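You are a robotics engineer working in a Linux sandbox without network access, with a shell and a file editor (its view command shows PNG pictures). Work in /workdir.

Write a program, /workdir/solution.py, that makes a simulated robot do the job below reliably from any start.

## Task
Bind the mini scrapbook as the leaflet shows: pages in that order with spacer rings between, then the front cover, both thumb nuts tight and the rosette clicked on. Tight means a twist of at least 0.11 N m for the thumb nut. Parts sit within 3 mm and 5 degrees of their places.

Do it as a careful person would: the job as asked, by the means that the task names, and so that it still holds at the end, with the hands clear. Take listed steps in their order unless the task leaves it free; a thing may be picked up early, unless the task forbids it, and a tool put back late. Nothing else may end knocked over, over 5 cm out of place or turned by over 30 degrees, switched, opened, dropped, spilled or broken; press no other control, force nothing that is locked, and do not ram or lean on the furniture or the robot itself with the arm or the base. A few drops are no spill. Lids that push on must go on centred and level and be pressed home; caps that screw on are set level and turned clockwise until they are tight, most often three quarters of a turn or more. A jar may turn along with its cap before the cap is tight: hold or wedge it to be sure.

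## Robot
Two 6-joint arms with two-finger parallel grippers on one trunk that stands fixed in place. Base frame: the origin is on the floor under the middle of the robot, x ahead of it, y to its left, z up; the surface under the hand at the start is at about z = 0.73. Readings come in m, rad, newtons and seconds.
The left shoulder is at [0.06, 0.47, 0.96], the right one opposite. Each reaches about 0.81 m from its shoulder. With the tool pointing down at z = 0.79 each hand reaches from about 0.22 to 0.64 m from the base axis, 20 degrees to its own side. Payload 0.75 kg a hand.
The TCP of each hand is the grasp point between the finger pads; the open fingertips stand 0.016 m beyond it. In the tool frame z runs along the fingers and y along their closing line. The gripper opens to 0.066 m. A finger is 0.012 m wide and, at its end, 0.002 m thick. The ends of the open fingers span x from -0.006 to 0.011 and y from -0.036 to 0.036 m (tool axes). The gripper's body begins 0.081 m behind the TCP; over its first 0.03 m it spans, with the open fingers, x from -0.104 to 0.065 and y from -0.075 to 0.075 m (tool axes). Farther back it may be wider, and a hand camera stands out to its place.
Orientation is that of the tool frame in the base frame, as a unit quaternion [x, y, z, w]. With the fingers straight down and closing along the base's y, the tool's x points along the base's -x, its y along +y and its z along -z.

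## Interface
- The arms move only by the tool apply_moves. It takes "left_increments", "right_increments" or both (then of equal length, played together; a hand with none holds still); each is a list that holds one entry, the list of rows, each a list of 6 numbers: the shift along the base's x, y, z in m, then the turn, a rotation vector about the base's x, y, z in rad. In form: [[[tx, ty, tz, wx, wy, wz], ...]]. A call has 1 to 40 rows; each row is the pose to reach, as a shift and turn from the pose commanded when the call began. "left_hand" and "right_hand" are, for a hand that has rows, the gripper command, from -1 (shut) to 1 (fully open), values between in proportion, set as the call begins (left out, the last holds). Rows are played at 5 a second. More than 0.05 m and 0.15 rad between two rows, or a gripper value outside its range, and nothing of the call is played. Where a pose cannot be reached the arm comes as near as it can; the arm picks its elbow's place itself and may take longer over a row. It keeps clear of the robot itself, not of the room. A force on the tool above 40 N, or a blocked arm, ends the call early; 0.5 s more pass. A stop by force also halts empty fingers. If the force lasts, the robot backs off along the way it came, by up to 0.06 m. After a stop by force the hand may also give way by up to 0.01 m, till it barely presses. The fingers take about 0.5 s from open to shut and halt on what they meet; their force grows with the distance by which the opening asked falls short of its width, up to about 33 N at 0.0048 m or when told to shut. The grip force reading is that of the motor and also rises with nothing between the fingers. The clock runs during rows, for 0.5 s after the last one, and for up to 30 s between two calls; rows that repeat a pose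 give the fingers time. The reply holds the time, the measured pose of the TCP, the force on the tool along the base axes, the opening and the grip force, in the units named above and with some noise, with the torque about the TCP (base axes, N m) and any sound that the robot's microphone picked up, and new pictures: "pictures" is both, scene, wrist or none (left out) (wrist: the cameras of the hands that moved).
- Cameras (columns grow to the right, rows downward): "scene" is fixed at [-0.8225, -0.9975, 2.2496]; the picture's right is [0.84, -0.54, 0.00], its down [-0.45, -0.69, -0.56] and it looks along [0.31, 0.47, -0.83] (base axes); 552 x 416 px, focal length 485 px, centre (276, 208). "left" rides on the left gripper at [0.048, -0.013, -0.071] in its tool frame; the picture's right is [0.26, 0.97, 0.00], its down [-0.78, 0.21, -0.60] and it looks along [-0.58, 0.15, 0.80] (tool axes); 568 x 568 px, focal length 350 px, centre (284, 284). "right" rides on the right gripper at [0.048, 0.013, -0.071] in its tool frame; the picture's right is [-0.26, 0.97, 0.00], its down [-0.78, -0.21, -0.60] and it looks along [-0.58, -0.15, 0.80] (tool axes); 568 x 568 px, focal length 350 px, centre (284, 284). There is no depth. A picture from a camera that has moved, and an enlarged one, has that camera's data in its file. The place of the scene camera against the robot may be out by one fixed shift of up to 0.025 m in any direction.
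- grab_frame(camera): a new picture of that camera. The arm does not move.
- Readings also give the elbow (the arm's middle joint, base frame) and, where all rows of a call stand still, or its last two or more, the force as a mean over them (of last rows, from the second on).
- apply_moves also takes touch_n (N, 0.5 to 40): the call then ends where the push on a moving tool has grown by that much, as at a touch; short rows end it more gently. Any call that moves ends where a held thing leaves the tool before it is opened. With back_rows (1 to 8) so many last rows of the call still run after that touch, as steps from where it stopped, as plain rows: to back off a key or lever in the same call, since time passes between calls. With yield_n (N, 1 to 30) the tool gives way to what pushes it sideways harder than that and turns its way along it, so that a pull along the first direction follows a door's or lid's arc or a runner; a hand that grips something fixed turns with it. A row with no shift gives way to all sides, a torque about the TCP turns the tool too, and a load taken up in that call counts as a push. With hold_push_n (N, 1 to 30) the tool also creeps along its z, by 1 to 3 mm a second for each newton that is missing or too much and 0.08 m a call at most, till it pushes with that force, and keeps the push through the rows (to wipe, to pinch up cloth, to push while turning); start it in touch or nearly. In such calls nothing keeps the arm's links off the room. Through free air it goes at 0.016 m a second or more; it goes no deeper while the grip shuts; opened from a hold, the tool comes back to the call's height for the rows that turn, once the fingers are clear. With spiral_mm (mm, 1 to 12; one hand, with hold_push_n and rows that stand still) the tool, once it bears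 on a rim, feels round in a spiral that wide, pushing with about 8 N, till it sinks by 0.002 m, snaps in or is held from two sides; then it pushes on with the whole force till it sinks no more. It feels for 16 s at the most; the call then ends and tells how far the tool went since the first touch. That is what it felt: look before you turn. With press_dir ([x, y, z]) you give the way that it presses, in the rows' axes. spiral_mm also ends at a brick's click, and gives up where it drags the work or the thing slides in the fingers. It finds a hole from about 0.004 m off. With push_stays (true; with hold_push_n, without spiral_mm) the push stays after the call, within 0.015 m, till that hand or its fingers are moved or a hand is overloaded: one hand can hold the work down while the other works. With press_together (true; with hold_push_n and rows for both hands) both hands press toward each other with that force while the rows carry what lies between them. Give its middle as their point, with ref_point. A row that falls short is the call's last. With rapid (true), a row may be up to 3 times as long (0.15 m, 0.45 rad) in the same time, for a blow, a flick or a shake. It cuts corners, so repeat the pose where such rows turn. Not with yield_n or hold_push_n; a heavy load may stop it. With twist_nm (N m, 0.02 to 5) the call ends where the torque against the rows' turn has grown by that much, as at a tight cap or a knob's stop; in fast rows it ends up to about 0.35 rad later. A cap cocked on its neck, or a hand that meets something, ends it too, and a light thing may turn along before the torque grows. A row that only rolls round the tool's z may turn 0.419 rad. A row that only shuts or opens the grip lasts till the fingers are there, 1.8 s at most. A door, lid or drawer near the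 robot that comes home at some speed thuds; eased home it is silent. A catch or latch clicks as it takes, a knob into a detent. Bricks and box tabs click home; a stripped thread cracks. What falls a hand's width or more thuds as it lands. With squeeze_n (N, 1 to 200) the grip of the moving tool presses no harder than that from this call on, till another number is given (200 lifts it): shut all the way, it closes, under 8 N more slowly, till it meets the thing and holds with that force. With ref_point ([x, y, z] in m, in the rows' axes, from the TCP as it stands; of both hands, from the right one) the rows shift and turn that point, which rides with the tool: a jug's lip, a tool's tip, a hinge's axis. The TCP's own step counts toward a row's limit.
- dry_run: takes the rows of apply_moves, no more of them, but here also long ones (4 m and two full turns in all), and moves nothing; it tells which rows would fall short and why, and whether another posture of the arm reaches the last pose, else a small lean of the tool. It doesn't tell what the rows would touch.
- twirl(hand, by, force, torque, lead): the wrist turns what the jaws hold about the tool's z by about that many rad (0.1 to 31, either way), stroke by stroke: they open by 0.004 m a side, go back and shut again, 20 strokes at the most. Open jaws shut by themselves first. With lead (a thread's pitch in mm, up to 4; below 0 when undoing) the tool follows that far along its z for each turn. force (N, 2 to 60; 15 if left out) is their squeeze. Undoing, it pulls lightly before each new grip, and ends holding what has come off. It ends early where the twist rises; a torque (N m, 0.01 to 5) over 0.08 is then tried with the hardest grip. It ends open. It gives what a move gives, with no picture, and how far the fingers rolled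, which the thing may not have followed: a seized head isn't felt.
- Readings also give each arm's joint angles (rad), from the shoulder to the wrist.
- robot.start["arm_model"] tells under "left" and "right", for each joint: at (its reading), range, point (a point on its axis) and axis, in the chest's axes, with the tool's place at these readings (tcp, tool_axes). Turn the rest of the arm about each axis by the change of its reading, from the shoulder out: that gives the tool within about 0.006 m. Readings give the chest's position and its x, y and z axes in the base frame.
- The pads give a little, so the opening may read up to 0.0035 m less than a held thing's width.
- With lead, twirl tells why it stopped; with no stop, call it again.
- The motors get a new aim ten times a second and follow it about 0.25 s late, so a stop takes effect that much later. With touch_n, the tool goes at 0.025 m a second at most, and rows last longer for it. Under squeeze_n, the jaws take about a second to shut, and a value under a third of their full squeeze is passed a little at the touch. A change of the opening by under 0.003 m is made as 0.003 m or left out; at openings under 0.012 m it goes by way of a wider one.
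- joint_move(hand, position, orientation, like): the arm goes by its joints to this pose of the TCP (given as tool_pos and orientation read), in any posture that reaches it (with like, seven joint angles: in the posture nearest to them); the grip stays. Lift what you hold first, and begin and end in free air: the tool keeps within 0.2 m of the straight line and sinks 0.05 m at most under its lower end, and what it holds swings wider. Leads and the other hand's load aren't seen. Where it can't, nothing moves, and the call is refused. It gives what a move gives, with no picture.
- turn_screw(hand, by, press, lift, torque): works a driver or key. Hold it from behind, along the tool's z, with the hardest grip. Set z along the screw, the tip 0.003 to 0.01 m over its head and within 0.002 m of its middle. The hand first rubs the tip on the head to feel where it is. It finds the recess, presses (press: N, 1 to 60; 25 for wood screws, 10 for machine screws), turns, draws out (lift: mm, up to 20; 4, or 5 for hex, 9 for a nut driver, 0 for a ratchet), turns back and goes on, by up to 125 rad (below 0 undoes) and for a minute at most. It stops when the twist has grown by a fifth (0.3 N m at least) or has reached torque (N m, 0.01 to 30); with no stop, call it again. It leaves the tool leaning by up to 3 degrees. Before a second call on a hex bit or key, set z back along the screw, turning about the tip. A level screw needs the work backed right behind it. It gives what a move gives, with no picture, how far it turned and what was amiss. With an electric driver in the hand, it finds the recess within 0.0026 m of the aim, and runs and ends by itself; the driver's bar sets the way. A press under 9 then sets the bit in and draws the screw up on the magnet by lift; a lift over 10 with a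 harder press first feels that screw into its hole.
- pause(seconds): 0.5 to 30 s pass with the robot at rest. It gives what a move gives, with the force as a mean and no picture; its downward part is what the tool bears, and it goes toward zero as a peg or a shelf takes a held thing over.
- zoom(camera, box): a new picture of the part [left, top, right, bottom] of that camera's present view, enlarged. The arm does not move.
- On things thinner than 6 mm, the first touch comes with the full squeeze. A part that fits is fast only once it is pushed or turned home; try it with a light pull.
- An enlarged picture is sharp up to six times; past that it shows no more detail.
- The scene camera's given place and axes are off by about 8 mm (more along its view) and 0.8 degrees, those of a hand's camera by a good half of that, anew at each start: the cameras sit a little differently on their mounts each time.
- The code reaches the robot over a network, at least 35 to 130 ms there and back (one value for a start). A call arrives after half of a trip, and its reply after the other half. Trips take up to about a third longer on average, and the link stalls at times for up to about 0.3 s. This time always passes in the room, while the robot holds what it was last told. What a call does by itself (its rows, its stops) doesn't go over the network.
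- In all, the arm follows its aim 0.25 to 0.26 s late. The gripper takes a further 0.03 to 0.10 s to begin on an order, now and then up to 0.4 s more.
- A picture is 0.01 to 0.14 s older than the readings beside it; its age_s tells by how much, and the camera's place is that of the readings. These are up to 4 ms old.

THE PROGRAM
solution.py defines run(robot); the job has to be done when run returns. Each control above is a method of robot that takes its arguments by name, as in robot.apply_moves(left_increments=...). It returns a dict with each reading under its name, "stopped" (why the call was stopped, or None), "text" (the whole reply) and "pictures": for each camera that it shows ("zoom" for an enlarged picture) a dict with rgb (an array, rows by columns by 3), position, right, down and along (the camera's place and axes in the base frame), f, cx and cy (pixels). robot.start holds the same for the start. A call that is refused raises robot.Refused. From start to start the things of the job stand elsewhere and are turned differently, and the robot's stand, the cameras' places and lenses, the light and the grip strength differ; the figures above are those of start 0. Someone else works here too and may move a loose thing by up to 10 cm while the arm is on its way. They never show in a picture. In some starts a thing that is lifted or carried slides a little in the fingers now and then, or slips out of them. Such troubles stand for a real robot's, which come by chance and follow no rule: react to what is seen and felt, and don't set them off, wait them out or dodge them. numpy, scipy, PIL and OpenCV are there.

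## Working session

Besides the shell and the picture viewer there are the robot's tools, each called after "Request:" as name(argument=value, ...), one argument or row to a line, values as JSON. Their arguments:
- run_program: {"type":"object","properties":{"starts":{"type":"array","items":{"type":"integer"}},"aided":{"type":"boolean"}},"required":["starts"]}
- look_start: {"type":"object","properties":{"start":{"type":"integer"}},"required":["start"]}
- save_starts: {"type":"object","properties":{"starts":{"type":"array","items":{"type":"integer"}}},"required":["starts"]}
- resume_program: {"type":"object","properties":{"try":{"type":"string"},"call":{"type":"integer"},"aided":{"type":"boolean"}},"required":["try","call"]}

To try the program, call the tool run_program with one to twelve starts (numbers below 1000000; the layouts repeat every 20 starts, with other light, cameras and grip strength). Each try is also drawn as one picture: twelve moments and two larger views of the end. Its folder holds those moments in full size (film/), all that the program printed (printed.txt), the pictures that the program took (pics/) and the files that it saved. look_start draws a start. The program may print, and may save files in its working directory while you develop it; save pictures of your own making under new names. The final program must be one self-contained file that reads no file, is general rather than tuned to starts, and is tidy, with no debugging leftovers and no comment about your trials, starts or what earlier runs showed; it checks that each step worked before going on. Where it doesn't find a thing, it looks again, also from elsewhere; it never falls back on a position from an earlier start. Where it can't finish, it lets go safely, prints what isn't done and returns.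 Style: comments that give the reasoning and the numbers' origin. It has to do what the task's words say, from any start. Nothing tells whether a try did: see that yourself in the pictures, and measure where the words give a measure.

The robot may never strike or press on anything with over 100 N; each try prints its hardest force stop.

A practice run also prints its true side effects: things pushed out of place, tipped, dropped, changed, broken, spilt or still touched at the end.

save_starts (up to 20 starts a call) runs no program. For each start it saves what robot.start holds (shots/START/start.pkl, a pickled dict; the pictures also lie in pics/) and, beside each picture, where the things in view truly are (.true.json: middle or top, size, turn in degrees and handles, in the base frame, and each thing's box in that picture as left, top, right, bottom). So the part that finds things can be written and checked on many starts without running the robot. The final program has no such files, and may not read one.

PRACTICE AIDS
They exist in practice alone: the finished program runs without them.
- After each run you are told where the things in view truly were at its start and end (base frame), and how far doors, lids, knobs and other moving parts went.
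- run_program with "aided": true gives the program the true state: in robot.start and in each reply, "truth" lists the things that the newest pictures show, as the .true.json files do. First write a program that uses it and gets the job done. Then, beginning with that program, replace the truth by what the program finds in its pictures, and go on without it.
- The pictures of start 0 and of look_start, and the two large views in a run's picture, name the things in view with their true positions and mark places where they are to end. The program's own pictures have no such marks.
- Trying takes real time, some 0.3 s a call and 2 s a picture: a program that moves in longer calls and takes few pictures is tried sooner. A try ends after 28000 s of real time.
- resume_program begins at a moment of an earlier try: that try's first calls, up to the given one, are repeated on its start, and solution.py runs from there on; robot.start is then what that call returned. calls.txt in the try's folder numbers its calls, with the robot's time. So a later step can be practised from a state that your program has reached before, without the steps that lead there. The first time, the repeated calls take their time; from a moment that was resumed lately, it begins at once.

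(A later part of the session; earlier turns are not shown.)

```bash
cd /workdir && cat src/f_work.py
```

```text
class Job(Bench):
    def ways(self, arm, part):
        """Ways to take a part: their cost, how far along it, its place, and where it then goes."""
        if isinstance(part, Sheet):
            # One that has fallen off its stand may be taken wherever there is room, and laid back.
            stand = self.free_stand(part, part.place)
            fallen = norm((stand - part.place)[:2, 3]) > 0.012 or abs(yaw_of(part.place)) > 0.2
            return [(0, 0, part.place, part.seat)] + fallen * [
                (MAX_LEAN - slide, slide, part.place, stand) for slide in np.arange(0, -0.07, -0.015)]
        # A round part is taken and brought from whichever side suits.
        seat = flat_pose(*part.seat[:3, 3], arm.bearing(part.seat[:3, 3]) - 0.1 * arm.sign)
        return [(0.05 * abs(turn), 0, flat_pose(*part.place[:3, 3], arm.bearing(part.place[:3, 3]) + turn), seat)
                for turn in np.arange(-1.5, 1.6, 0.25)]

    def plan(self, part, failed):
        """The arm, lean and slide that lean least, have room, and are not near those that failed."""
        options = []
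        for arm in self.arms:
            for cost, slide, place, seat in self.ways(arm, part):
                for lean in np.arange(0.1, MAX_LEAN, 0.02):
                    tool, goal = (part.grasp(end, arm.sign, lean, slide)[0] for end in (place, seat))
                    leeway = min(arm.leeway(goal), arm.leeway(tool))
                    if leeway > 0:
                        opening = part.width + 0.6 * (part.opening - part.width)
                        cramped = np.interp(self.room(arm, tool, opening, part), (MM, 3 * MM, 8 * MM), (3, 0.6, 0))
                        worn = sum(norm(to_twist(inv(tool) @ old) * [1, 1, 1, 0.03, 0.03, 0.03]) < 0.01
                                   for old in failed)
                        options.append((cost + lean + cramped + 0.5 * worn + 20 * max(LEEWAY - leeway, 0)
                                        + 0.02 * self.other(arm).parked, arm, lean, slide, place, seat))
                    if leeway > LEEWAY:
                        break
        if not options:
            raise Unfinished(f"the {part.name} lies out of reach")
        _, arm, lean, slide, part.place, seat = min(options, key=lambda option: option[0])
        if not isinstance(part, Sheet):
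            part.slot = inv(part.carrier.place) @ seat
        return arm, lean, slide

    def pick(self, part):
        """Finds the part, takes it and lifts it; gives the arm that has it."""
        failed = []
        for attempt in range(10):
            if part.place is None:
                self.search(part)
            arm, *way = self.plan(part, failed)
            guess, (planned, _) = part.place, part.grasp(part.place, arm.sign, *way)
            self.travel(arm, raised(planned, APPROACH), step=0.04, width=part.opening)
            view = arm.picture(part.corners(guess))
            if not self.see(arm, view, part, guess, lying(part, *((1.5, 3) if attempt else (0.5, 1)))):
                self.search(part)
                continue
            if not isinstance(part, Sheet):
                part.place = flat_pose(*np.maximum(part.place[:3, 3], (-1, -1, 0)), yaw_of(guess))
            tool, point = part.grasp(part.place, arm.sign, *way)
            # The wrist alone steers only a few millimetres.
            if norm((tool - planned)[:3, 3]) < 4 * MM:
                if self.take(arm, part, tool, point):
                    return arm
                failed.append(tool)
        raise Unfinished(f"the {part.name} could not be picked up")

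    def take(self, arm, part, tool, point):
        """Goes down to the tool's pose, closes on that point of the part, and lifts it."""
        pads = apply(inv(tool) @ part.place, point)
        if not arm.descend(tool, pads, 0.5 * MM, 1.2 * MM):
            return False
        if apply(tool, hand_points(part.opening))[:, 2].min() < MM:
            # The edge of a sheet on the mat is only 3 mm high, so the tips feel for the mat.
            arm.sink(raised(tool, -2 * MM), pads, 2 * MM, 2 * MM)
        arm.set_width(0, squeeze_n=part.squeeze)
        # The jaws centre what they close on.
        held = inv(arm.tool) @ part.place
        arm.load, arm.held = part, pose(-apply(held, point)[1] * EY) @ held
        if arm.holding:
            if part.shows_depth:
                self.measure(arm, arm.picture(part.corners(part.place)), resting=True)
            arm.move(raised(arm.tool, APPROACH), step=0.01, rest=0)
        if arm.holding:
            self.origin, part.place = part.place, None
            return True
        self.release(arm)
        arm.move(raised(arm.tool, max(TRAVEL / 2 - arm.tool[2, 3], 0.01)), step=0.015)
        return False

    def release(self, arm):
        arm.set_width(min(arm.load.width + 0.012, OPENING))
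        arm.load = None

    def measure(self, arm, view, resting=False):
        """Finds the load between the pads, where it may have slid or pivoted.

        A small part's distance from the camera does not show well. So it is taken to have
        slid level while it still rests on its stand, and straight up or down after that.
        """
        part, tool = arm.load, arm.tool
        pads = pose(apply(tool, PAD), rot(yaw_of(tool @ pose(turn=rot(np.pi / 2 * EZ))) * EZ))
        slip = doubts((0.3, 2, 2), (4, 0.5, 0.5))[:, [1, 3, 2, 0, 4, 5] if resting else [2, 3, 1, 0, 4, 5]]
        slip[:, 2] *= 0.5 * isinstance(part, Sheet)
        slip[:, 1:] *= part.shows_depth
        known, guess = part.place, tool @ arm.held
        seen = self.see(arm, view, part, guess, adjoint(inv(guess) @ pads) @ slip)
        if seen:
            arm.held = inv(tool) @ part.place
        part.place = known
        return seen

    def see_load(self, arm):
        """Measures the part in the hand and the pin that it goes on."""
        part = arm.load
        tips = [apply(part.seat, part.key + part.lead_in * EZ)] if part is self.rosette else \
            apply(self.back.place, HOLES + POST_TOP * EZ)
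        view = arm.picture(np.vstack([part.corners(arm.tool @ arm.held), tips]))
        seen = self.measure(arm, view)
        part.place = arm.tool @ arm.held
        if part.carrier is self.back:
            self.see_posts(arm, view)
        else:
            self.see(arm, view, part.carrier, part.carrier.place, doubts((2, 2, 0), (0, 0, 0)))
        part.place = None
        return seen

    def seating(self, arm, height):
        """The tool's pose that has its load that high over the seat, as level as reach allows."""
        part = arm.load
        tool = raised(part.seat, height) @ inv(arm.held)
        pivot = pose(apply(tool @ arm.held, part.key))
        for _ in range(30):
            lean = np.pi - tilt_of(tool)
            if lean < MAX_LEAN + 0.03 and arm.reaches(raised(tool, APPROACH), slack=0.015):
                break
            way = -1 if lean < MAX_LEAN else 1
            tool = pivot @ pose(turn=rot(0.02 * way * tool[:3, 1])) @ inv(pivot) @ tool
        return tool

    def thread(self, arm):
        """Brings the part in the hand on to its pin; False if it is lost or will not go."""
        part, unseen = arm.load, 0
        for offset in TRIES:
            if part.askew(arm.held, arm.sign):
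                return False
            top = self.seating(arm, part.lead_in)
            self.travel(arm, raised(top, part.hover), max(top[2, 3] + 0.035, TRAVEL), step=0.04)
            if not arm.holding:
                return False
            unseen += not self.see_load(arm)
            hover, top = top, self.seating(arm, part.lead_in)
            # A ring binds on the post from about 10 degrees on.
            if unseen > 2 or tilt_of(top @ arm.held) > np.radians(9):
                return False
            if norm((top - hover)[:2, 3]) > 4 * MM or norm(rotvec(top[:3, :3] @ hover[:3, :3].T)) > 0.06:
                continue
            top = pose(rot(arm.bearing(top[:3, 3]) * EZ) @ offset) @ top
            key = apply(arm.held, part.key)
            play = 0.02 if isinstance(part, Sheet) else 1
            if part is self.rosette:
                # A firmer grip shifts the hand, so it is taken while there is room to steer.
                arm.descend(top, key, 0.013, MM, play, 8 * MM)
                arm.set_width(part.clamp, squeeze_n=60)
            if not arm.descend(top, key, 2.5 * MM, 0.6 * MM, play, 6 * MM):
                continue
            arm.heard = ""
            sunk = arm.sink(raised(top, -part.entry), key, 4.5 * MM, 4 * MM)
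            # What may have caught is never lifted again, since the book would come with it.
            if part.catches and (sunk or arm.snapped):
                return True
            # The hand also sinks if the part gives way in it, so the part itself is measured.
            if arm.holding:
                self.see_load(arm)
                miss = apply(arm.tool @ arm.held, part.key) - apply(part.seat, part.key)
                trace('in', miss - part.lead_in * EZ, 0, arm)
                if miss[2] < part.lead_in - part.entry / 2 and norm(miss[:2]) < 3 * MM:
                    return True
        return False

    def free_stand(self, sheet, near):
        stands = [flat_pose(x, y, SHEET_STAND_HEIGHT) for x, y in SHEET_STANDS]
        others = [other for other in self.things(but=sheet) if isinstance(other, Sheet)]
        return min(stands, key=lambda stand: norm((stand - near)[:2, 3])
                   + any(other.distance(stand[:3, 3]) < 0.03 for other in others))

    def free_spot(self, near):
        spots = plan_points((-0.1, -0.28), (0.11, 0.29), 0.0, 0.02).reshape(-1, 3)
        room = np.min([thing.distance(spots) for thing in self.things()], axis=0)
        spot = min(spots[room > min(0.03, 0.9 * room.max())], key=lambda spot: norm(spot - near[:3, 3]))
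        return flat_pose(*spot, yaw_of(near))

    def put_down(self, arm):
        """Lays the load near where it came from: a sheet on a stand, all else on the mat."""
        part = arm.load
        place = self.free_stand(part, self.origin) if isinstance(part, Sheet) else self.free_spot(self.origin)
        tool = place @ inv(level(arm.tool @ arm.held)) @ arm.tool
        lowest = min(part.corners(tool @ arm.held)[:, 2].min() - place[2, 3],
                     apply(tool, hand_points(part.width))[:, 2].min())
        tool = raised(tool, 2 * MM - lowest)
        self.travel(arm, raised(tool, APPROACH))
        arm.sink(tool, np.zeros(3), 5 * MM, 10 * MM)
        self.release(arm)
        arm.move(raised(arm.tool, APPROACH), step=0.012)
        part.place = place

    def berth(self, part):
        """Where to let a part go. The jig leaves a sheet 1 mm all round, but only half of
        that at its tab, so it goes a little toward the posts and is turned to meet them."""
        if not isinstance(part, Sheet):
            return part.seat
        x, y, _ = apply(self.back.place, part.key) - JIG
        return flat_pose(JIG[0], JIG[1] + 0.6 * MM, part.seat[2, 3], np.arctan2(-x, y))

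    def lower(self, arm):
        """Takes a threaded sheet or ring down the posts and lets it go."""
        part, key = arm.load, apply(arm.held, arm.load.key)
        if isinstance(part, Sheet):
            tool = self.berth(part) @ inv(part.seat) @ self.seating(arm, 2.5 * MM)
            if part.lead_in > 0.02:
                arm.sink(raised(tool, 12 * MM), key, 8 * MM, 12 * MM)
            arm.descend(tool, arm.held[:3, 3], 0, 0.6 * MM, 0.03, 5 * MM)
        else:
            # A ring slides down the last 25 mm by itself.
            arm.sink(self.seating(arm, min(0.025, part.lead_in - 7 * MM)), key, 8 * MM, 12 * MM)
        self.release(arm)

    def seated(self, arm, part):
        """Lifts the hand off the book and looks; None if the part is not there at all."""
        tool, seat = arm.tool, part.seat
        if tool[2, 3] < TRAVEL - APPROACH:
            arm.move(raised(tool, APPROACH), step=0.012, rest=0)
        above = raised(tool, TRAVEL - tool[2, 3])
        # The camera looks ahead, so the hand backs off to see a sheet that lies under it.
        back = 0.06 if isinstance(part, Sheet) and arm is self.right else 0.0
        depth = 2 * part.shows_depth
        doubt = doubts((1.5, 1.5, depth), (depth, depth, 1.5))
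        for aside in ((0, -back, 0), (-0.025, -back - 0.02, 0.015), (-0.02, 0.02 - back, 0.03)):
            arm.move(raised(arm.aim, max(TRAVEL - arm.aim[2, 3], 0)), pose(aside) @ above, rest=2)
            view = arm.picture(np.vstack([part.corners(seat), apply(self.back.place, HOLES + POST_TOP * EZ)]))
            seen = self.see(arm, view, part, seat, doubt[:, [2, 0, 1, 3, 4, 5]] if depth else doubt)
            self.see_posts(arm, view)
            if seen:
                miss = part.place[:3, 3] - seat[:3, 3]
                return norm(miss[:2]) < 3.5 * MM and miss[2] < 2 * MM and tilt_of(part.place) < part.slant
        return None

    def stack(self, part):
        """Puts a sheet or a ring on the posts."""
        for _ in range(5):
            arm = self.pick(part)
            if self.thread(arm):
                self.lower(arm)
            elif arm.holding:
                self.put_down(arm)
                continue
            else:
                self.release(arm)
                part.place = self.origin
                if norm((arm.tool - part.seat)[:2, 3]) > 0.06:
                    continue
            grip = inv(arm.held)
            for _ in range(5):
                seated = self.seated(arm, part)
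                if seated:
                    return
                if seated is None:
                    break
                self.nudge(arm, part, grip)
            else:
                break   # it is on the posts, and pulling it off would lift the book
        raise Unfinished(f"the {part.name} would not go on the posts")

    def nudge(self, arm, part, grip):
        """Frees a part that has caught on the jig by a light push downhill. A page that leans
        sideways may as well hang by its tab, so it is pushed toward the posts too."""
        x, y = part.place[:2, 2]
        way = np.array([x, y + abs(x)])
        # The fingertips stay over what lies under the part.
        self.regrip(arm, part, raised(self.berth(part), 4.5 * MM) @ grip, part.width - 4 * MM, 8)
        # The wrist's play takes up 2 mm of the push.
        arm.steer(PAD, 0, 4.5 * MM * way / norm(way))
        self.release(arm)

    def regrip(self, arm, part, tool, width, squeeze):
        """Closes the jaws once more on a part that is on its pin."""
        self.travel(arm, raised(tool, APPROACH), width=min(part.width + 0.012, OPENING))
        arm.descend(tool, apply(inv(tool), part.seat[:3, 3]), 0, 0.5 * MM, 0.02, 8 * MM)
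        arm.set_width(width, squeeze_n=squeeze)
        arm.load = part

    def mount(self, part):
        """Gets a nut or the rosette started on its pin; gives the arm, which still holds it."""
        for _ in range(5):
            arm = self.pick(part)
            if self.thread(arm):
                return arm
            if arm.holding:
                self.put_down(arm)
            else:
                self.release(arm)
                part.place = self.origin
        raise Unfinished(f"the {part.name} would not go on")

    def stance(self, arm, nut):
        """Brings the open jaws down round a nut, as upright as the arm can be."""
        for _ in range(3):
            tool = self.over(arm, nut.waist, arm.bearing(nut.waist), 0.04, slack=0.012) @ pose(-PAD)
            self.travel(arm, raised(tool, APPROACH), step=0.02, width=0.034)
            if arm.descend(tool, PAD, 0.5 * MM, 1.5 * MM):
                break
        nut.stance = arm.angles

    def stroke(self, arm, nut, flats, phase=0.0, **options):
        """Turns a nut by up to so many flats and gives how many; 0 if it cannot be gripped.

        The hand's height wavers by 4 mm, and pads that slid with it would ratchet the light
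        book out of the jig. So they grip hard and bear down. The joints' lag shifts both
        ends of a stroke, so the aim takes up a share of the misses, and a stroke that begins
        too far off is played with open jaws.
        """
        for attempt in range(1, 10):
            stroke = arm.swing(nut.stance, nut.waist - nut.droop, nut.drift, flats, phase)
            rows, turned = stroke[::2] if len(stroke) > 7 else stroke, len(stroke) // 2
            nearest = np.abs(rows - arm.angles).sum(1).argmin() if turned else 0
            if not (turned and attempt % 5 and
                    arm.sweep(rows[:max(nearest, 1)][::-1], nut.width + 0.01, rapid=True)):
                arm.set_width(nut.width + 0.012)
                self.stance(arm, nut)
                continue
            before = apply(arm.tool, PAD) - nut.waist
            trace2(' back', arm, nut.waist)
            near = norm(before[:2]) < 3.5 * MM and abs(before[2]) < 5 * MM
            whole = arm.sweep(rows[1:], 0 if near else None, 8 * near, squeeze_n=60, **options)
            after = apply(arm.tool, PAD) - nut.waist
            trace2('turn', arm, nut.waist)
            share = 0.3 if near else 0.6
            nut.droop = (nut.droop + share * (before + after) / 2).clip(-0.012, 0.012)
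            if whole and turned > 2:
                nut.drift = (nut.drift - share * (after - before) * (1, 1, 0) / turned).clip(-2 * MM, 2 * MM)
            if abs(arm.width - nut.width) < nut.give:
                return turned
        return 0

    def run_down(self, nut):
        """Puts a nut on its post, and turns it in quick long strokes to half a turn short of its seat."""
        self.release(self.mount(nut))
        arm, nut.place = self.nearest(nut.waist), raised(nut.seat, nut.travel)
        self.stance(arm, nut)
        flats = round((nut.travel / nut.pitch - 0.5) * 2 * np.pi / FLAT)
        while flats > 0:
            flats -= self.stroke(arm, nut, min(flats, 6), rapid=True) or flats
        arm.set_width(nut.width + 0.012)
        nut.place = nut.seat

    def tighten(self, arm, nut):
        """Slow strokes: first until the seat is felt, then short ones until three pass 0.11 N m.

        A weak hand's pads slip over the nut's corners at 0.16 N m, too early for the stop that
        allows for the joints' friction, so the plain reading at a stroke's end counts as well.
        It is high only just past a flat; so after a stroke that feels nothing, the next is
        shifted by a quarter of a flat.
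        """
        misses = 0
        for twist, flats, needed, most in ((0.06, 3, 1, 10), (0.13, 1, 3, 14)):
            for _ in range(most):
                if not self.stroke(arm, nut, flats, (misses % 4 - 1.5) * FLAT / 4, twist_nm=twist):
                    return False
                felt = "torque grew" in arm.heard or arm.twist > TIGHT
                needed, misses = needed - felt, misses + (not felt)
                if not needed:
                    break
            else:
                return False
        return True

    def screw(self, nut):
        """Makes a nut that is on its post tight."""
        arm = self.nearest(nut.waist)
        for _ in range(4):
            self.stance(arm, nut)
            tight = self.tighten(arm, nut)
            gripped = abs(arm.width - nut.width) < nut.give
            arm.set_width(nut.width + 0.012)
            seated = self.seated(arm, nut)
            if tight and seated is not False:
                return
            # It has fallen off only if it is neither felt nor seen on the post.
            if seated is None and not gripped:
                self.run_down(nut)
        raise Unfinished("a thumb nut would not come tight")

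    def square(self):
        """Lines up the sheets, which the strokes on the nuts shake about by up to 3 mm.

        The open jaws clear the stack by only 3.5 mm a side, and the fingers widen upward. So
        the tips go down 40 mm from the posts, where no sheet can stick out that far, and close
        lightly on one sheet after another. The lowest page is kept in line by the jig.
        """
        arm, cover = self.right, self.sheets[-1]
        for _ in range(3):
            berth = self.berth(cover)
            tool = self.over(arm, apply(berth, (0, 0.015, SHEET)), yaw_of(berth) + np.pi / 2, 0.1, 0.004)
            tool, free = tool @ pose(-PAD), False
            self.travel(arm, raised(tool, APPROACH), width=OPENING)
            if not arm.descend(tool, PAD, 10 * MM, 0.5 * MM, 0.02):
                continue
            for sheet in self.sheets[:0:-1]:
                free = arm.sink(raised(tool, (sheet.slot - cover.slot)[2, 3]), PAD, 4.5 * MM, 6 * MM)
                arm.set_width(sheet.width - 4 * MM, squeeze_n=8)
                arm.set_width(OPENING)
                if not free:
                    break
            if self.seated(arm, cover) and free and norm((cover.place - berth)[:2, 3]) < 1.5 * MM:
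                return

    def click(self, rosette):
        """Presses the rosette on to its stud until it is heard to snap."""
        self.stud.place, seated = self.sheets[-1].seat @ pose(STUD), False
        for _ in range(5):
            if not seated:
                arm = self.mount(rosette)
                tool, key = arm.tool, apply(arm.held, rosette.key)
            else:
                self.regrip(arm, rosette, tool, rosette.clamp, 60)
            # Jaws that have lost it stay at the opening asked. Such fits take up to 25 N,
            # and the robot stops at a reading of 40.
            if seated or arm.width > rosette.clamp + 2 * MM:
                arm.press(key, 30)
            self.release(arm)
            seated = self.seated(arm, rosette)
            if arm.snapped:
                return
        raise Unfinished("the rosette would not snap on")
```

```bash
cd /workdir && cat src/d_arm.py
```

```text
# ---------------------------------------------------------------------------
# The arms
# ---------------------------------------------------------------------------
JOINTS = [0, 1, 3, 4, 5, 6]     # the third of the seven readings is a dummy
SHOULDER = 1
WRIST_TO_TCP = 0.2
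OPENING = 0.066
TRAVEL = 0.105                  # TCP height at which fingers and load clear the posts by 25 mm
MAX_LEAN = np.radians(48)       # beyond this the hand's camera comes down to the table

# The shoulder's friction grows with its load. These are the radians, per N m of load, by
# which it hangs under its command going down, and by which the command must rise to lift it.
SAG, STICTION = 0.002, 0.0042
# At this lag per N m, shoulder and elbow neither sink nor creep up.
NEUTRAL = 0.0015
# How far the other joints trail their commands while they turn.
TRAIL = np.array([0.003, 0.0, 0.002, 0.006, 0.004, 0.006])
# N m for each radian by which a joint's command leads it.
STIFFNESS = np.array([250, 250, 160, 60, 60, 60])

# The middle of the pads, 3 mm behind the fingertips.
PAD = np.array([3.8, 0, 12]) * MM
# The jaws square up a nut's 16 flats as they close, so strokes count in whole flats.
FLAT = 2 * np.pi / 16

# Where the hand cameras are meant to sit, in the tool's frame.
MOUNTS = {"left": pose((0.04803, -0.01275, -0.07095), rot(np.radians([-31.11, -23.95, 72.48]))),
          "right": pose((0.04803, 0.01275, -0.07095), rot(np.radians([-25.67, -33.34, 100.86])))}

# The outline of the right hand's open fingers as its camera sees it (the left is its
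# mirror image): start and end in mm, and the way out of the finger.
FINGER_OUTLINE = [
    ((-1.1, 32.9, 13.0), (-9.8, 35.2, -14.1), -EX), ((-0.9, -32.0, 12.9), (-9.05, -33.6, -14.5), -EX),
    ((0.6, 32.85, 14.55), (6.6, 32.95, 14.7), EZ), ((0.6, -32.0, 14.2), (6.6, -32.05, 14.3), EZ),
    ((10.0, 33.3, 13.0), (15.8, 43.1, -13.0), EX), ((9.6, -33.4, 13.0), (15.7, -42.2, -13.6), EX),
]

# A wedge round one finger, from the same outline: x, distance behind its pad, z.
FINGER = MM * np.array([(-1.3, 0, 15.5), (9.3, 0, 15.5), (-1.3, 2, 15.5), (9.3, 2, 15.5),
                        (-24, 0, -55), (24, 0, -55), (-24, 27, -55), (24, 27, -55)])


def hand_points(width):
    """Points on the outside of the fingers and on the face of the gripper's body."""
    fingers = [(FINGER[index] + share * (FINGER[index + 4] - FINGER[index]) + width / 2 * EY) * (1, side, 1)
               for index in range(4) for share in (0, 0.1, 0.2, 0.35, 0.5, 0.75, 1) for side in (-1, 1)]
    body = [(x, y, -0.081) for x in np.linspace(-0.104, 0.065, 10) for y in np.linspace(-0.075, 0.075, 9)]
    return np.array(fingers + body)


# How far the truth may lie from the readings (one deviation): the six joints' zeros, the
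# give of four joints per N m of weight, the base's shift and tilt, the camera's mount.
ERROR_SPREAD = np.r_[0.1, [0.03] * 4, 0.06, [0.004] * 4, 0.03, 0.03, 0.004, 0.01, 0.01,
                     [0.005] * 3, [0.008] * 3]
ZEROS, GIVE, BASE_SHIFT, BASE_TILT, MOUNT = (slice(a, b) for a, b in
                                             ((0, 6), (6, 10), (10, 13), (13, 15), (15, 21)))
# What a single look leaves unexplained: the readings' noise and the kit's own tolerances.
LOOK_NOISE = np.diag([0.2 * MM] * 3 + [0.0012] * 3)


class Kinematics:
    """One arm's chain of joints in the robot's base frame."""

    def __init__(self, start, side):
        model = start["arm_model"][side]
        chest = np.array([0.0, 0.0, round(start["chest position"][2], 2)])
        self.zero, self.limits = (np.array(model[key])[JOINTS] for key in ("at", "range"))
        self.points = np.array(model["point"])[JOINTS] + chest
        axes = np.array(model["axis"])[JOINTS]
        self.axes = axes / np.linalg.norm(axes, axis=1)[:, None]
        self.tool = pose(model["tcp"] + chest,
                         Rotation.from_matrix(np.transpose(model["tool_axes"])).as_matrix())

    def chain(self, angles):
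        """The tool's pose, and each joint's axis and a point on it."""
        frame, axes, points = np.eye(4), [], []
        for axis, point, angle in zip(self.axes, self.points, angles - self.zero):
            axes.append(frame[:3, :3] @ axis)
            points.append(apply(frame, point))
            turn = rot(axis * angle)
            frame = frame @ pose(point - turn @ point, turn)
        return frame @ self.tool, np.array(axes), np.array(points)

    def forward(self, angles):
        return self.chain(angles)[0]

    def inverse(self, goal, angles):
        angles = np.array(angles, float)
        for _ in range(60):
            tool, axes, points = self.chain(angles)
            miss = np.r_[goal[:3, 3] - tool[:3, 3], rotvec(goal[:3, :3] @ tool[:3, :3].T)]
            if np.abs(miss).max() < 1e-6:
                break
            jacobian = np.c_[np.cross(axes, tool[:3, 3] - points), axes].T
            step = np.linalg.solve(jacobian.T @ jacobian + 1e-6 * np.eye(6), jacobian.T @ miss)
            angles += step * min(1, 0.3 / np.abs(step).max())
            angles[2] = max(angles[2], 0.2)     # stay with the elbow up
        return angles

    def loads(self, angles):
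        """Torques of the links' weight (about 0.9 kg each) on the four middle joints."""
        tool, axes, points = self.chain(angles)
        weights = [(1, (points[1] + points[2]) / 2), (2, (points[2] + points[4]) / 2),
                   (4, (2 * points[4] + tool[:3, 3]) / 3)]
        return np.array([sum(np.cross(at - points[joint], -9 * EZ) @ axes[joint]
                             for link, at in weights if link >= joint) for joint in (1, 2, 3, 4)])


class Calibration:
    """Learns, from looks at the mat and the fingers, where the tool truly is."""

    def __init__(self, kinematics, side, base):
        self.kinematics, self.nominal_mount, self.nominal_base = kinematics, MOUNTS[side], base
        self.errors = np.zeros(len(ERROR_SPREAD))
        self.covariance = np.diag(ERROR_SPREAD ** 2)
        self.looks = []

    @property
    def mount(self):
        return self.nominal_mount @ from_twist(self.errors[MOUNT])

    @property
    def base(self):
        shoulder = pose(self.kinematics.points[SHOULDER])
        offset = from_twist(np.r_[self.errors[BASE_SHIFT], self.errors[BASE_TILT], 0])
        return self.nominal_base @ shoulder @ offset @ inv(shoulder)

    def offsets(self, loads):
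        return self.errors[ZEROS] + np.r_[0, self.errors[GIVE] * loads, 0]

    def tool(self, angles):
        return self.base @ self.kinematics.forward(angles + self.offsets(self.kinematics.loads(angles)))

    def effects(self, angles, point):
        """The twist of a point of the tool for a turn of each joint, one in a row."""
        tool, axes, points = self.kinematics.chain(angles + self.errors[ZEROS])
        turn = self.base[:3, :3].T
        return np.c_[np.cross(axes, apply(tool, point) - points) @ turn, axes @ turn]

    def angles(self, goal, near):
        """The joint readings at which the tool is truly at the goal."""
        true = self.kinematics.inverse(inv(self.base) @ goal, near + self.errors[ZEROS])
        return true - self.offsets(self.kinematics.loads(true - self.errors[ZEROS]))

    def camera(self, angles, loads):
        """The camera's pose, and its twist (own frame) for each of the errors."""
        tool, axes, points = self.kinematics.chain(angles + self.offsets(loads))
        camera = tool @ self.mount
        axes = np.vstack([axes, EX, EY])
        points = np.vstack([points, points[[SHOULDER, SHOULDER]]])
        turns = adjoint(inv(camera)) @ np.c_[np.cross(points, axes), axes].T
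        shifts = adjoint(inv(camera))[:, :3]
        return self.base @ camera, np.c_[turns[:, :6], turns[:, 1:5] * loads, shifts,
                                         turns[:, 6:], np.eye(6)]

    def spread(self, angles):
        """The camera's pose and the twists (own frame) by which it may be off."""
        camera, jacobian = self.camera(angles, self.kinematics.loads(angles))
        return camera, np.linalg.cholesky(jacobian @ self.covariance @ jacobian.T + LOOK_NOISE ** 2)

    def learn(self, angles, fit):
        """Adds a fit of the mat, or with no angles one of the fingers, and solves anew."""
        seen = inv(fit.pose)
        # Neighbouring edge samples share their faults, so they count a quarter each.
        information = adjoint(seen).T @ fit.information @ adjoint(seen) / 4
        covariance = np.linalg.inv(information + np.eye(6)) + LOOK_NOISE ** 2
        loads = None if angles is None else self.kinematics.loads(angles)
        self.looks.append((angles, loads, seen, np.linalg.inv(np.linalg.cholesky(covariance))))
        for _ in range(3):
            normal, pull = np.diag(ERROR_SPREAD ** -2.0), self.errors / ERROR_SPREAD ** 2
            for look in self.looks:
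                miss, jacobian = self.residual(*look)
                # One look that disagrees with the others loses its say.
                weight = 1 if look is self.looks[-1] and len(self.looks) < 8 else 1 / (1 + miss @ miss / 40)
                normal, pull = normal + weight * jacobian.T @ jacobian, pull + weight * jacobian.T @ miss
            self.covariance = np.linalg.inv(normal)
            self.errors = self.errors - self.covariance @ pull

    def residual(self, angles, loads, seen, whiten):
        if angles is None:
            camera, jacobian = self.mount, np.eye(len(self.errors))[MOUNT]
        else:
            camera, jacobian = self.camera(angles, loads)
        return whiten @ to_twist(inv(seen) @ camera), whiten @ jacobian


class Arm:
    def __init__(self, robot, side):
        self.robot, self.side = robot, side
        self.sign = 1 if side == "left" else -1
        self.kinematics = Kinematics(robot.start, side)
        self.calibration = Calibration(self.kinematics, side, pose(-MAT_HEIGHT * EZ))
        self.read(robot.start)
        self.goal = self.angles.copy()      # the readings that were last asked for
        self.command = self.angles.copy()   # what was sent to get them
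        self.rising = False
        self.grey = None
        self.lens = self.view(robot.start["pictures"][side])
        self.parked = False
        self.load, self.held = None, None   # the thing in the hand, and its pose in the tool
        self.heard = ""

    def read(self, reply):
        self.reply = reply
        tool = pose(reply[self.side + "_tool_pos"],
                    Rotation.from_quat(reply[self.side + "_orientation"]).as_matrix())
        # The tool's pose is read more finely than the joints, so the angles come from it.
        self.angles = self.kinematics.inverse(tool, np.array(reply[self.side + "_joint angles"])[JOINTS])
        self.width = reply[self.side + "_gripper_width"]
        self.force = np.array(reply[self.side + "_ft_force"])
        # Only the light roll joint bears the twist about the fingers, so it reads best.
        self.twist = -tool[:3, 2] @ reply[self.side + "_moment"]

    def take_over(self):
        """Rows count from the last command. That is unknown at first and after a stop,
        so one is given outright, which keeps the arm where it is."""
        self.goal, self.rising = self.angles, False
        self.command = self.neutral
        tool = self.kinematics.forward(self.command)
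        try:
            self.read(self.robot.joint_move(
                hand=self.side, position=tool[:3, 3].tolist(),
                orientation=Rotation.from_matrix(tool[:3, :3]).as_quat().tolist(),
                like=np.insert(self.command, 2, 0).tolist()))
        except self.robot.Refused:
            self.command = self.angles

    @property
    def neutral(self):
        """The command that leaves the arm where it is."""
        return self.angles - NEUTRAL * np.r_[0, self.kinematics.loads(self.angles)[:2], 0, 0, 0]

    @property
    def tool(self):
        return self.calibration.tool(self.angles)

    @property
    def lead(self):
        """How far the command lies under the tool."""
        return (self.tool - self.calibration.tool(self.command))[2, 3]

    @property
    def aim(self):
        return self.calibration.tool(self.goal)

    @property
    def camera(self):
        return self.tool @ self.calibration.mount

    @property
    def shoulder(self):
        return apply(self.calibration.base, self.kinematics.points[SHOULDER])

    @property
    def holding(self):
        """The pads give by up to 3.5 mm; a thing that has turned in them reads otherwise."""
        return self.load is not None and -self.load.give < self.width - self.load.width < 2 * MM

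    @property
    def snapped(self):
        return "snap" in self.heard or "click" in self.heard

    def reaches(self, tool, slack=0.0):
        """The straight arm has 0.606 m to the wrist and wavers, so it is stretched that
        far only where the hand already leans a lot."""
        reach = min(0.565 + 0.04 * (np.pi - tilt_of(tool)) + slack, 0.599)
        return norm(apply(tool, -WRIST_TO_TCP * EZ) - self.shoulder) <= reach

    def leeway(self, tool):
        """How far the joints are from their limits in that pose; below 0 if they do not have it."""
        if not self.reaches(tool) or not self.reaches(raised(tool, TRAVEL - tool[2, 3])):
            return -1.0
        angles = self.calibration.angles(tool, np.array([self.bearing(tool[:3, 3]), 0.5, 1.3, 0, 1.2, 0]))
        # With a straight wrist the hand could not be steered.
        if np.abs(to_twist(inv(tool) @ self.calibration.tool(angles))).max() > 0.002 or angles[4] < 0.25:
            return -1.0
        low, high = self.kinematics.limits.T
        return min((angles - low).min(), (high - angles).min())

    def bearing(self, point):
        x, y, _ = point - self.shoulder
        return np.arctan2(y, x)

    def send(self, commands, width=None, **options):
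        """Plays joint commands as rows, split where the interface's limits ask for it."""
        longest = 0.92 * np.array([0.05, 0.15]) * (3 if options.get("rapid") else 1)
        if width is not None:
            options[self.side + "_hand"] = float(np.clip(2 * width / OPENING - 1, -1, 1))
        steps = [self.command]
        for command in commands:
            change = to_twist(inv(self.kinematics.forward(steps[-1])) @ self.kinematics.forward(command))
            count = 1 + int(max(norm(change[:3]) / longest[0], norm(change[3:]) / longest[1]))
            steps += list(np.linspace(steps[-1], command, count + 1)[1:])
        for first in range(1, len(steps), 40):
            chunk = steps[first:first + 40]
            origin = self.kinematics.forward(self.command)
            rows = [[*(tool[:3, 3] - origin[:3, 3]), *rotvec(tool[:3, :3] @ origin[:3, :3].T)]
                    for tool in map(self.kinematics.forward, chunk)]
            options[self.side + "_increments"] = [np.array(rows).tolist()]
            self.read(self.robot.apply_moves(**options))
            self.command, self.parked = chunk[-1], False
            self.heard += self.reply["text"]
            if self.reply["stopped"] or "out of reach" in self.reply["text"]:
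                self.take_over()
                return False
        return True

    def follow(self, tools, **options):
        """Moves through true poses of the tool, allowing for the joints' lag."""
        commands = []
        for tool in tools:
            goal = self.calibration.angles(tool, self.goal)
            if abs(goal[SHOULDER] - self.goal[SHOULDER]) > 0.002:
                self.rising = goal[SHOULDER] < self.goal[SHOULDER]
            self.goal = goal
            sag = (SAG + STICTION * self.rising) * self.kinematics.loads(goal)[0]
            commands.append(goal - sag * np.eye(6)[SHOULDER])
        return self.send(commands, **options)

    def path(self, *stops, step=0.03):
        """Poses from the last aim through the stops. The wrist goes in straight lines,
        which keeps it within reach, and the fingertips' height changes evenly."""
        tools, start = [], self.aim
        for stop in stops:
            turn = rotvec(stop[:3, :3] @ start[:3, :3].T)
            wrists = [apply(end, -WRIST_TO_TCP * EZ) for end in (start, stop)]
            count = 1 + int(max(norm(stop[:3, 3] - start[:3, 3]) / step, norm(turn) / 0.11))
            for share in np.arange(1, count + 1) / count:
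                axes = rot(share * turn) @ start[:3, :3]
                at = wrists[0] + share * (wrists[1] - wrists[0]) + WRIST_TO_TCP * axes[:, 2]
                at[2] = start[2, 3] + share * (stop[2, 3] - start[2, 3])
                tools.append(pose(at, axes))
            start = stop
        return tools

    def move(self, *stops, step=0.03, rest=1, **options):
        return self.follow(self.path(*stops, step=step) + [stops[-1]] * rest, **options)

    def steer(self, point, drop, shift=np.zeros(3), yaw=0.0, **options):
        """One step down. The wrist alone makes the sideways shift of a point of the tool,
        since the big joints stick for several millimetres; it tilts 0.3 degrees per mm."""
        calibration = self.calibration
        command = calibration.angles(raised(calibration.tool(self.command), -drop), self.command)
        effect = calibration.effects(self.angles, point)[3:, [0, 1, 5]]
        command[3:] += np.linalg.lstsq(effect.T, np.r_[shift[:2], yaw], rcond=0.02)[0]
        rows = 1 + int(abs(drop) / (4 * MM))
        done = self.send(np.linspace(self.command, command, rows + 1)[1:], **options)
        self.goal, self.rising = self.angles, False
        return done

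    def miss(self, goal, point):
        """How far a point of the tool is from where the goal has it, and the turn about z."""
        tool = self.tool
        return apply(tool, point) - apply(goal, point), rotvec(tool[:3, :3] @ goal[:3, :3].T)[2]

    def descend(self, goal, point, clearance, tolerance, play=0.05, stride=12 * MM):
        """Brings a point of the tool down through free air to `clearance` over its goal.

        The shoulder has 25 mm of play when it reverses, so the hand only goes down. It
        wavers by 0.7 mm on the way, and more after steering, so it steers by the mean of
        its misses. False if it ends over 1 mm beyond the tolerance.
        """
        mean, count, free = np.zeros(2), 0, self.force[2]
        for _ in range(16):
            shift, yaw = self.miss(goal, point)
            trace('desc', shift, yaw, self)
            mean, count = (count * mean + shift[:2]) / (count + 1), min(count + 1, 2)
            left = shift[2] - clearance
            centred = norm(mean) < tolerance + 0.02 * max(left, 0) and abs(yaw) < play
            if left < (MM if centred else -1.5 * MM):
                break
            if centred:
                moved = self.steer(point, np.clip(0.7 * left, 1.2 * MM, stride))
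            else:
                moved = self.steer(point, np.clip(0.35 * left, 0, stride / 2), -0.85 * mean, -0.7 * yaw)
                mean, count = 0.15 * mean, 0.4
            # The hand has landed if the command runs on ahead, or the push passes the joints' friction.
            if not moved or self.lead > 12 * MM or self.force[2] > free + 11:
                return moved and left < 3 * MM and norm(mean) < tolerance + MM
        return norm(mean) < tolerance + MM and left < 3 * MM

    def sink(self, goal, point, preload, step):
        """Goes on straight down to the goal; False if something holds the tool up.

        The arm is a spring of about 0.6 N per mm, so the lead of the command, which stops
        growing at `preload`, sets the push.
        """
        lead = 0.0
        for _ in range(20):
            shift, yaw = self.miss(goal, point)
            trace('sink %.1f' % (lead * 1000), shift, yaw, self)
            drop = np.clip(0.75 * shift[2], 1.5 * MM, step)
            if shift[2] < 0.8 * MM or lead > preload or not self.steer(point, drop):
                break
            lead = max(0.9 * lead + drop - (shift[2] - self.miss(goal, point)[0][2]), 0)
        return shift[2] < 0.8 * MM

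    def set_width(self, width, **options):
        """A row that stands still lasts until the fingers are there."""
        self.send([self.command] * 2, width, **options)
        self.goal = self.angles

    def pushing(self, angles, point):
        """How far each joint's command must lead it for one newton straight down. A command
        that simply lay lower would also push outward, by two thirds as much, and tip the book."""
        return -self.calibration.effects(angles, point)[:, 2] / STIFFNESS

    def press(self, point, force):
        """Bears down with a point of the tool, harder and harder, until something snaps."""
        lead, rest = self.pushing(self.angles, point), self.neutral
        for push in np.arange(4, force + 1, 2.5):
            if self.snapped or not self.send([rest + push * lead] * 2):
                break
            trace3(push, point, self)
        self.send(np.linspace(self.command, self.neutral, 4))
        self.goal = self.angles

    def pivot(self, angles, centre, azimuth):
        """Puts the pads at `centre`, level and facing that way, by all joints but the
        shoulder; None if that cannot be done."""
        free, angles = np.arange(6) != SHOULDER, angles.copy()
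        across = np.c_[EZ, rot(azimuth * EZ) @ EX]
        for _ in range(8):
            tool, effect = self.calibration.tool(angles), self.calibration.effects(angles, PAD)[free]
            miss = np.r_[apply(tool, PAD) - centre, tool[:3, 1] @ across]
            if norm(miss) < 0.1 * MM:
                return angles if self.reaches(tool, slack=1) else None
            effect = np.c_[effect[:, :3], np.cross(effect[:, 3:], tool[:3, 1]) @ across]
            angles[free] -= np.linalg.solve(effect.T, miss).clip(-0.4, 0.4)
        return None

    def swing(self, stance, centre, drift, flats, phase):
        """Joint readings that turn the jaws clockwise about `centre`, by up to so many flats,
        while the pads move by `drift` for each flat. Halfway they face `phase` off the reach.

        The sticky shoulder stays as in the stance. A hand that has to lean then leans more
        toward the stroke's ends, and the pads pivot on the nut; 10 degrees are allowed.
        """
        middle = self.bearing(centre) + phase
        stroke = [self.pivot(stance, centre, middle)]
        if stroke[0] is None:
            return []
        least = tilt_of(self.calibration.tool(stroke[0])) - np.radians(10)
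        for count in range(1, flats + 1):
            # 2 % more makes up for the wrist's play.
            ends = [self.pivot(stroke[end], centre - way * count * drift / 2,
                               middle + way * count * 0.51 * FLAT) for end, way in ((0, 1), (-1, -1))]
            if any(end is None or tilt_of(self.calibration.tool(end)) < least for end in ends):
                break
            stroke = [ends[0], *stroke, ends[1]]
        return np.array(stroke)

    def sweep(self, stroke, width, push=0, **options):
        """Works the jaws and then plays a stroke, bearing down with `push` newtons."""
        lead = push * np.array([self.pushing(angles, PAD) for angles in stroke])
        lead[:, SHOULDER] *= 0.4    # its friction bears the rest, and it stays put
        lag = self.neutral - self.angles + TRAIL * np.sign(np.diff(stroke, axis=0, prepend=[self.angles]))
        self.heard = ""
        # Opening jaws first give up the last stroke's push, or the hand would drop.
        done = self.send([self.command if push else self.neutral] * 2 + list(stroke + lag + lead),
                         width, **options)
        self.goal = self.angles
        return done

    def picture(self, points=None):
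        """The hand camera's view, enlarged round the given points if that gains anything."""
        if points is not None:
            pixels = self.lens.project(apply(inv(self.camera), points))
            low, high = pixels.min(0).clip(0), np.minimum(pixels.max(0), self.lens.size)
            # Enlarging shows no more detail past six times.
            side = int(max((high - low).max() + 40, self.lens.size[0] / 6))
            if side < 0.7 * self.lens.size[0]:
                left, top = ((low + high - side) / 2).clip(0, self.lens.size - side).astype(int).tolist()
                reply = self.robot.zoom(camera=self.side, box=[left, top, left + side, top + side])
                return self.view(reply["pictures"]["zoom"])
        return self.view(self.robot.grab_frame(camera=self.side)["pictures"][self.side])

    def view(self, picture):
        if self.grey is None:
            self.grey = mat_colour(picture["rgb"])
        view = View(picture, self.grey)
        margin = 1.2 * MM + 1.5 * np.sqrt(np.diag(self.calibration.covariance)[MOUNT][:3].max())
        for side in (-1, 1):
            corners = np.array([(x + (margin if x > 0 else -margin),
                                 side * (self.width / 2 + y + (margin if y else -margin)),
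                                 z + margin * (z > 0)) for x, y, z in FINGER])
            view.hide(apply(inv(self.calibration.mount), corners))
        return view

    def fit_fingers(self, views):
        """Fits the open fingers in the mean of several views, where all else blurs away."""
        view = View({"rgb": np.mean([view.rgb for view in views], 0), "f": views[0].focal,
                     "cx": views[0].centre[0] + 0.5, "cy": views[0].centre[1] + 0.5}, self.grey)
        mirror = np.array([1, -self.sign, 1]) * MM
        samples = np.concatenate([segment(start * mirror, end * mirror, out, -0.7 * BRIGHTNESS, MM)
                                  for start, end, out in FINGER_OUTLINE])
        mount = self.calibration.mount
        # The mount may be 10 mm off, which is 40 pixels.
        return Fit(view, lambda eye: samples, inv(mount), adjoint(mount) * ERROR_SPREAD[MOUNT],
                   (60, 40, 20, 10, 5, 3))

    def fit_mat(self, view, things):
        camera, spread = self.calibration.spread(self.angles)
        # Three deviations of the view's middle, in pixels, set how far the search goes.
        distance = camera[2, 3] / max(-camera[2, 2], 0.5)
        doubt = 3 * view.focal * norm(spread[:2] / distance + spread[[4, 3]] * [[1], [-1]])
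        reaches = [reach for reach in (20, 14, 10, 7, 5) if reach < 1.5 * doubt] + [4, 3]
        return Fit(view, lambda eye: visible_edges(things, eye), inv(camera),
                   adjoint(camera) @ spread * 2, reaches)
```

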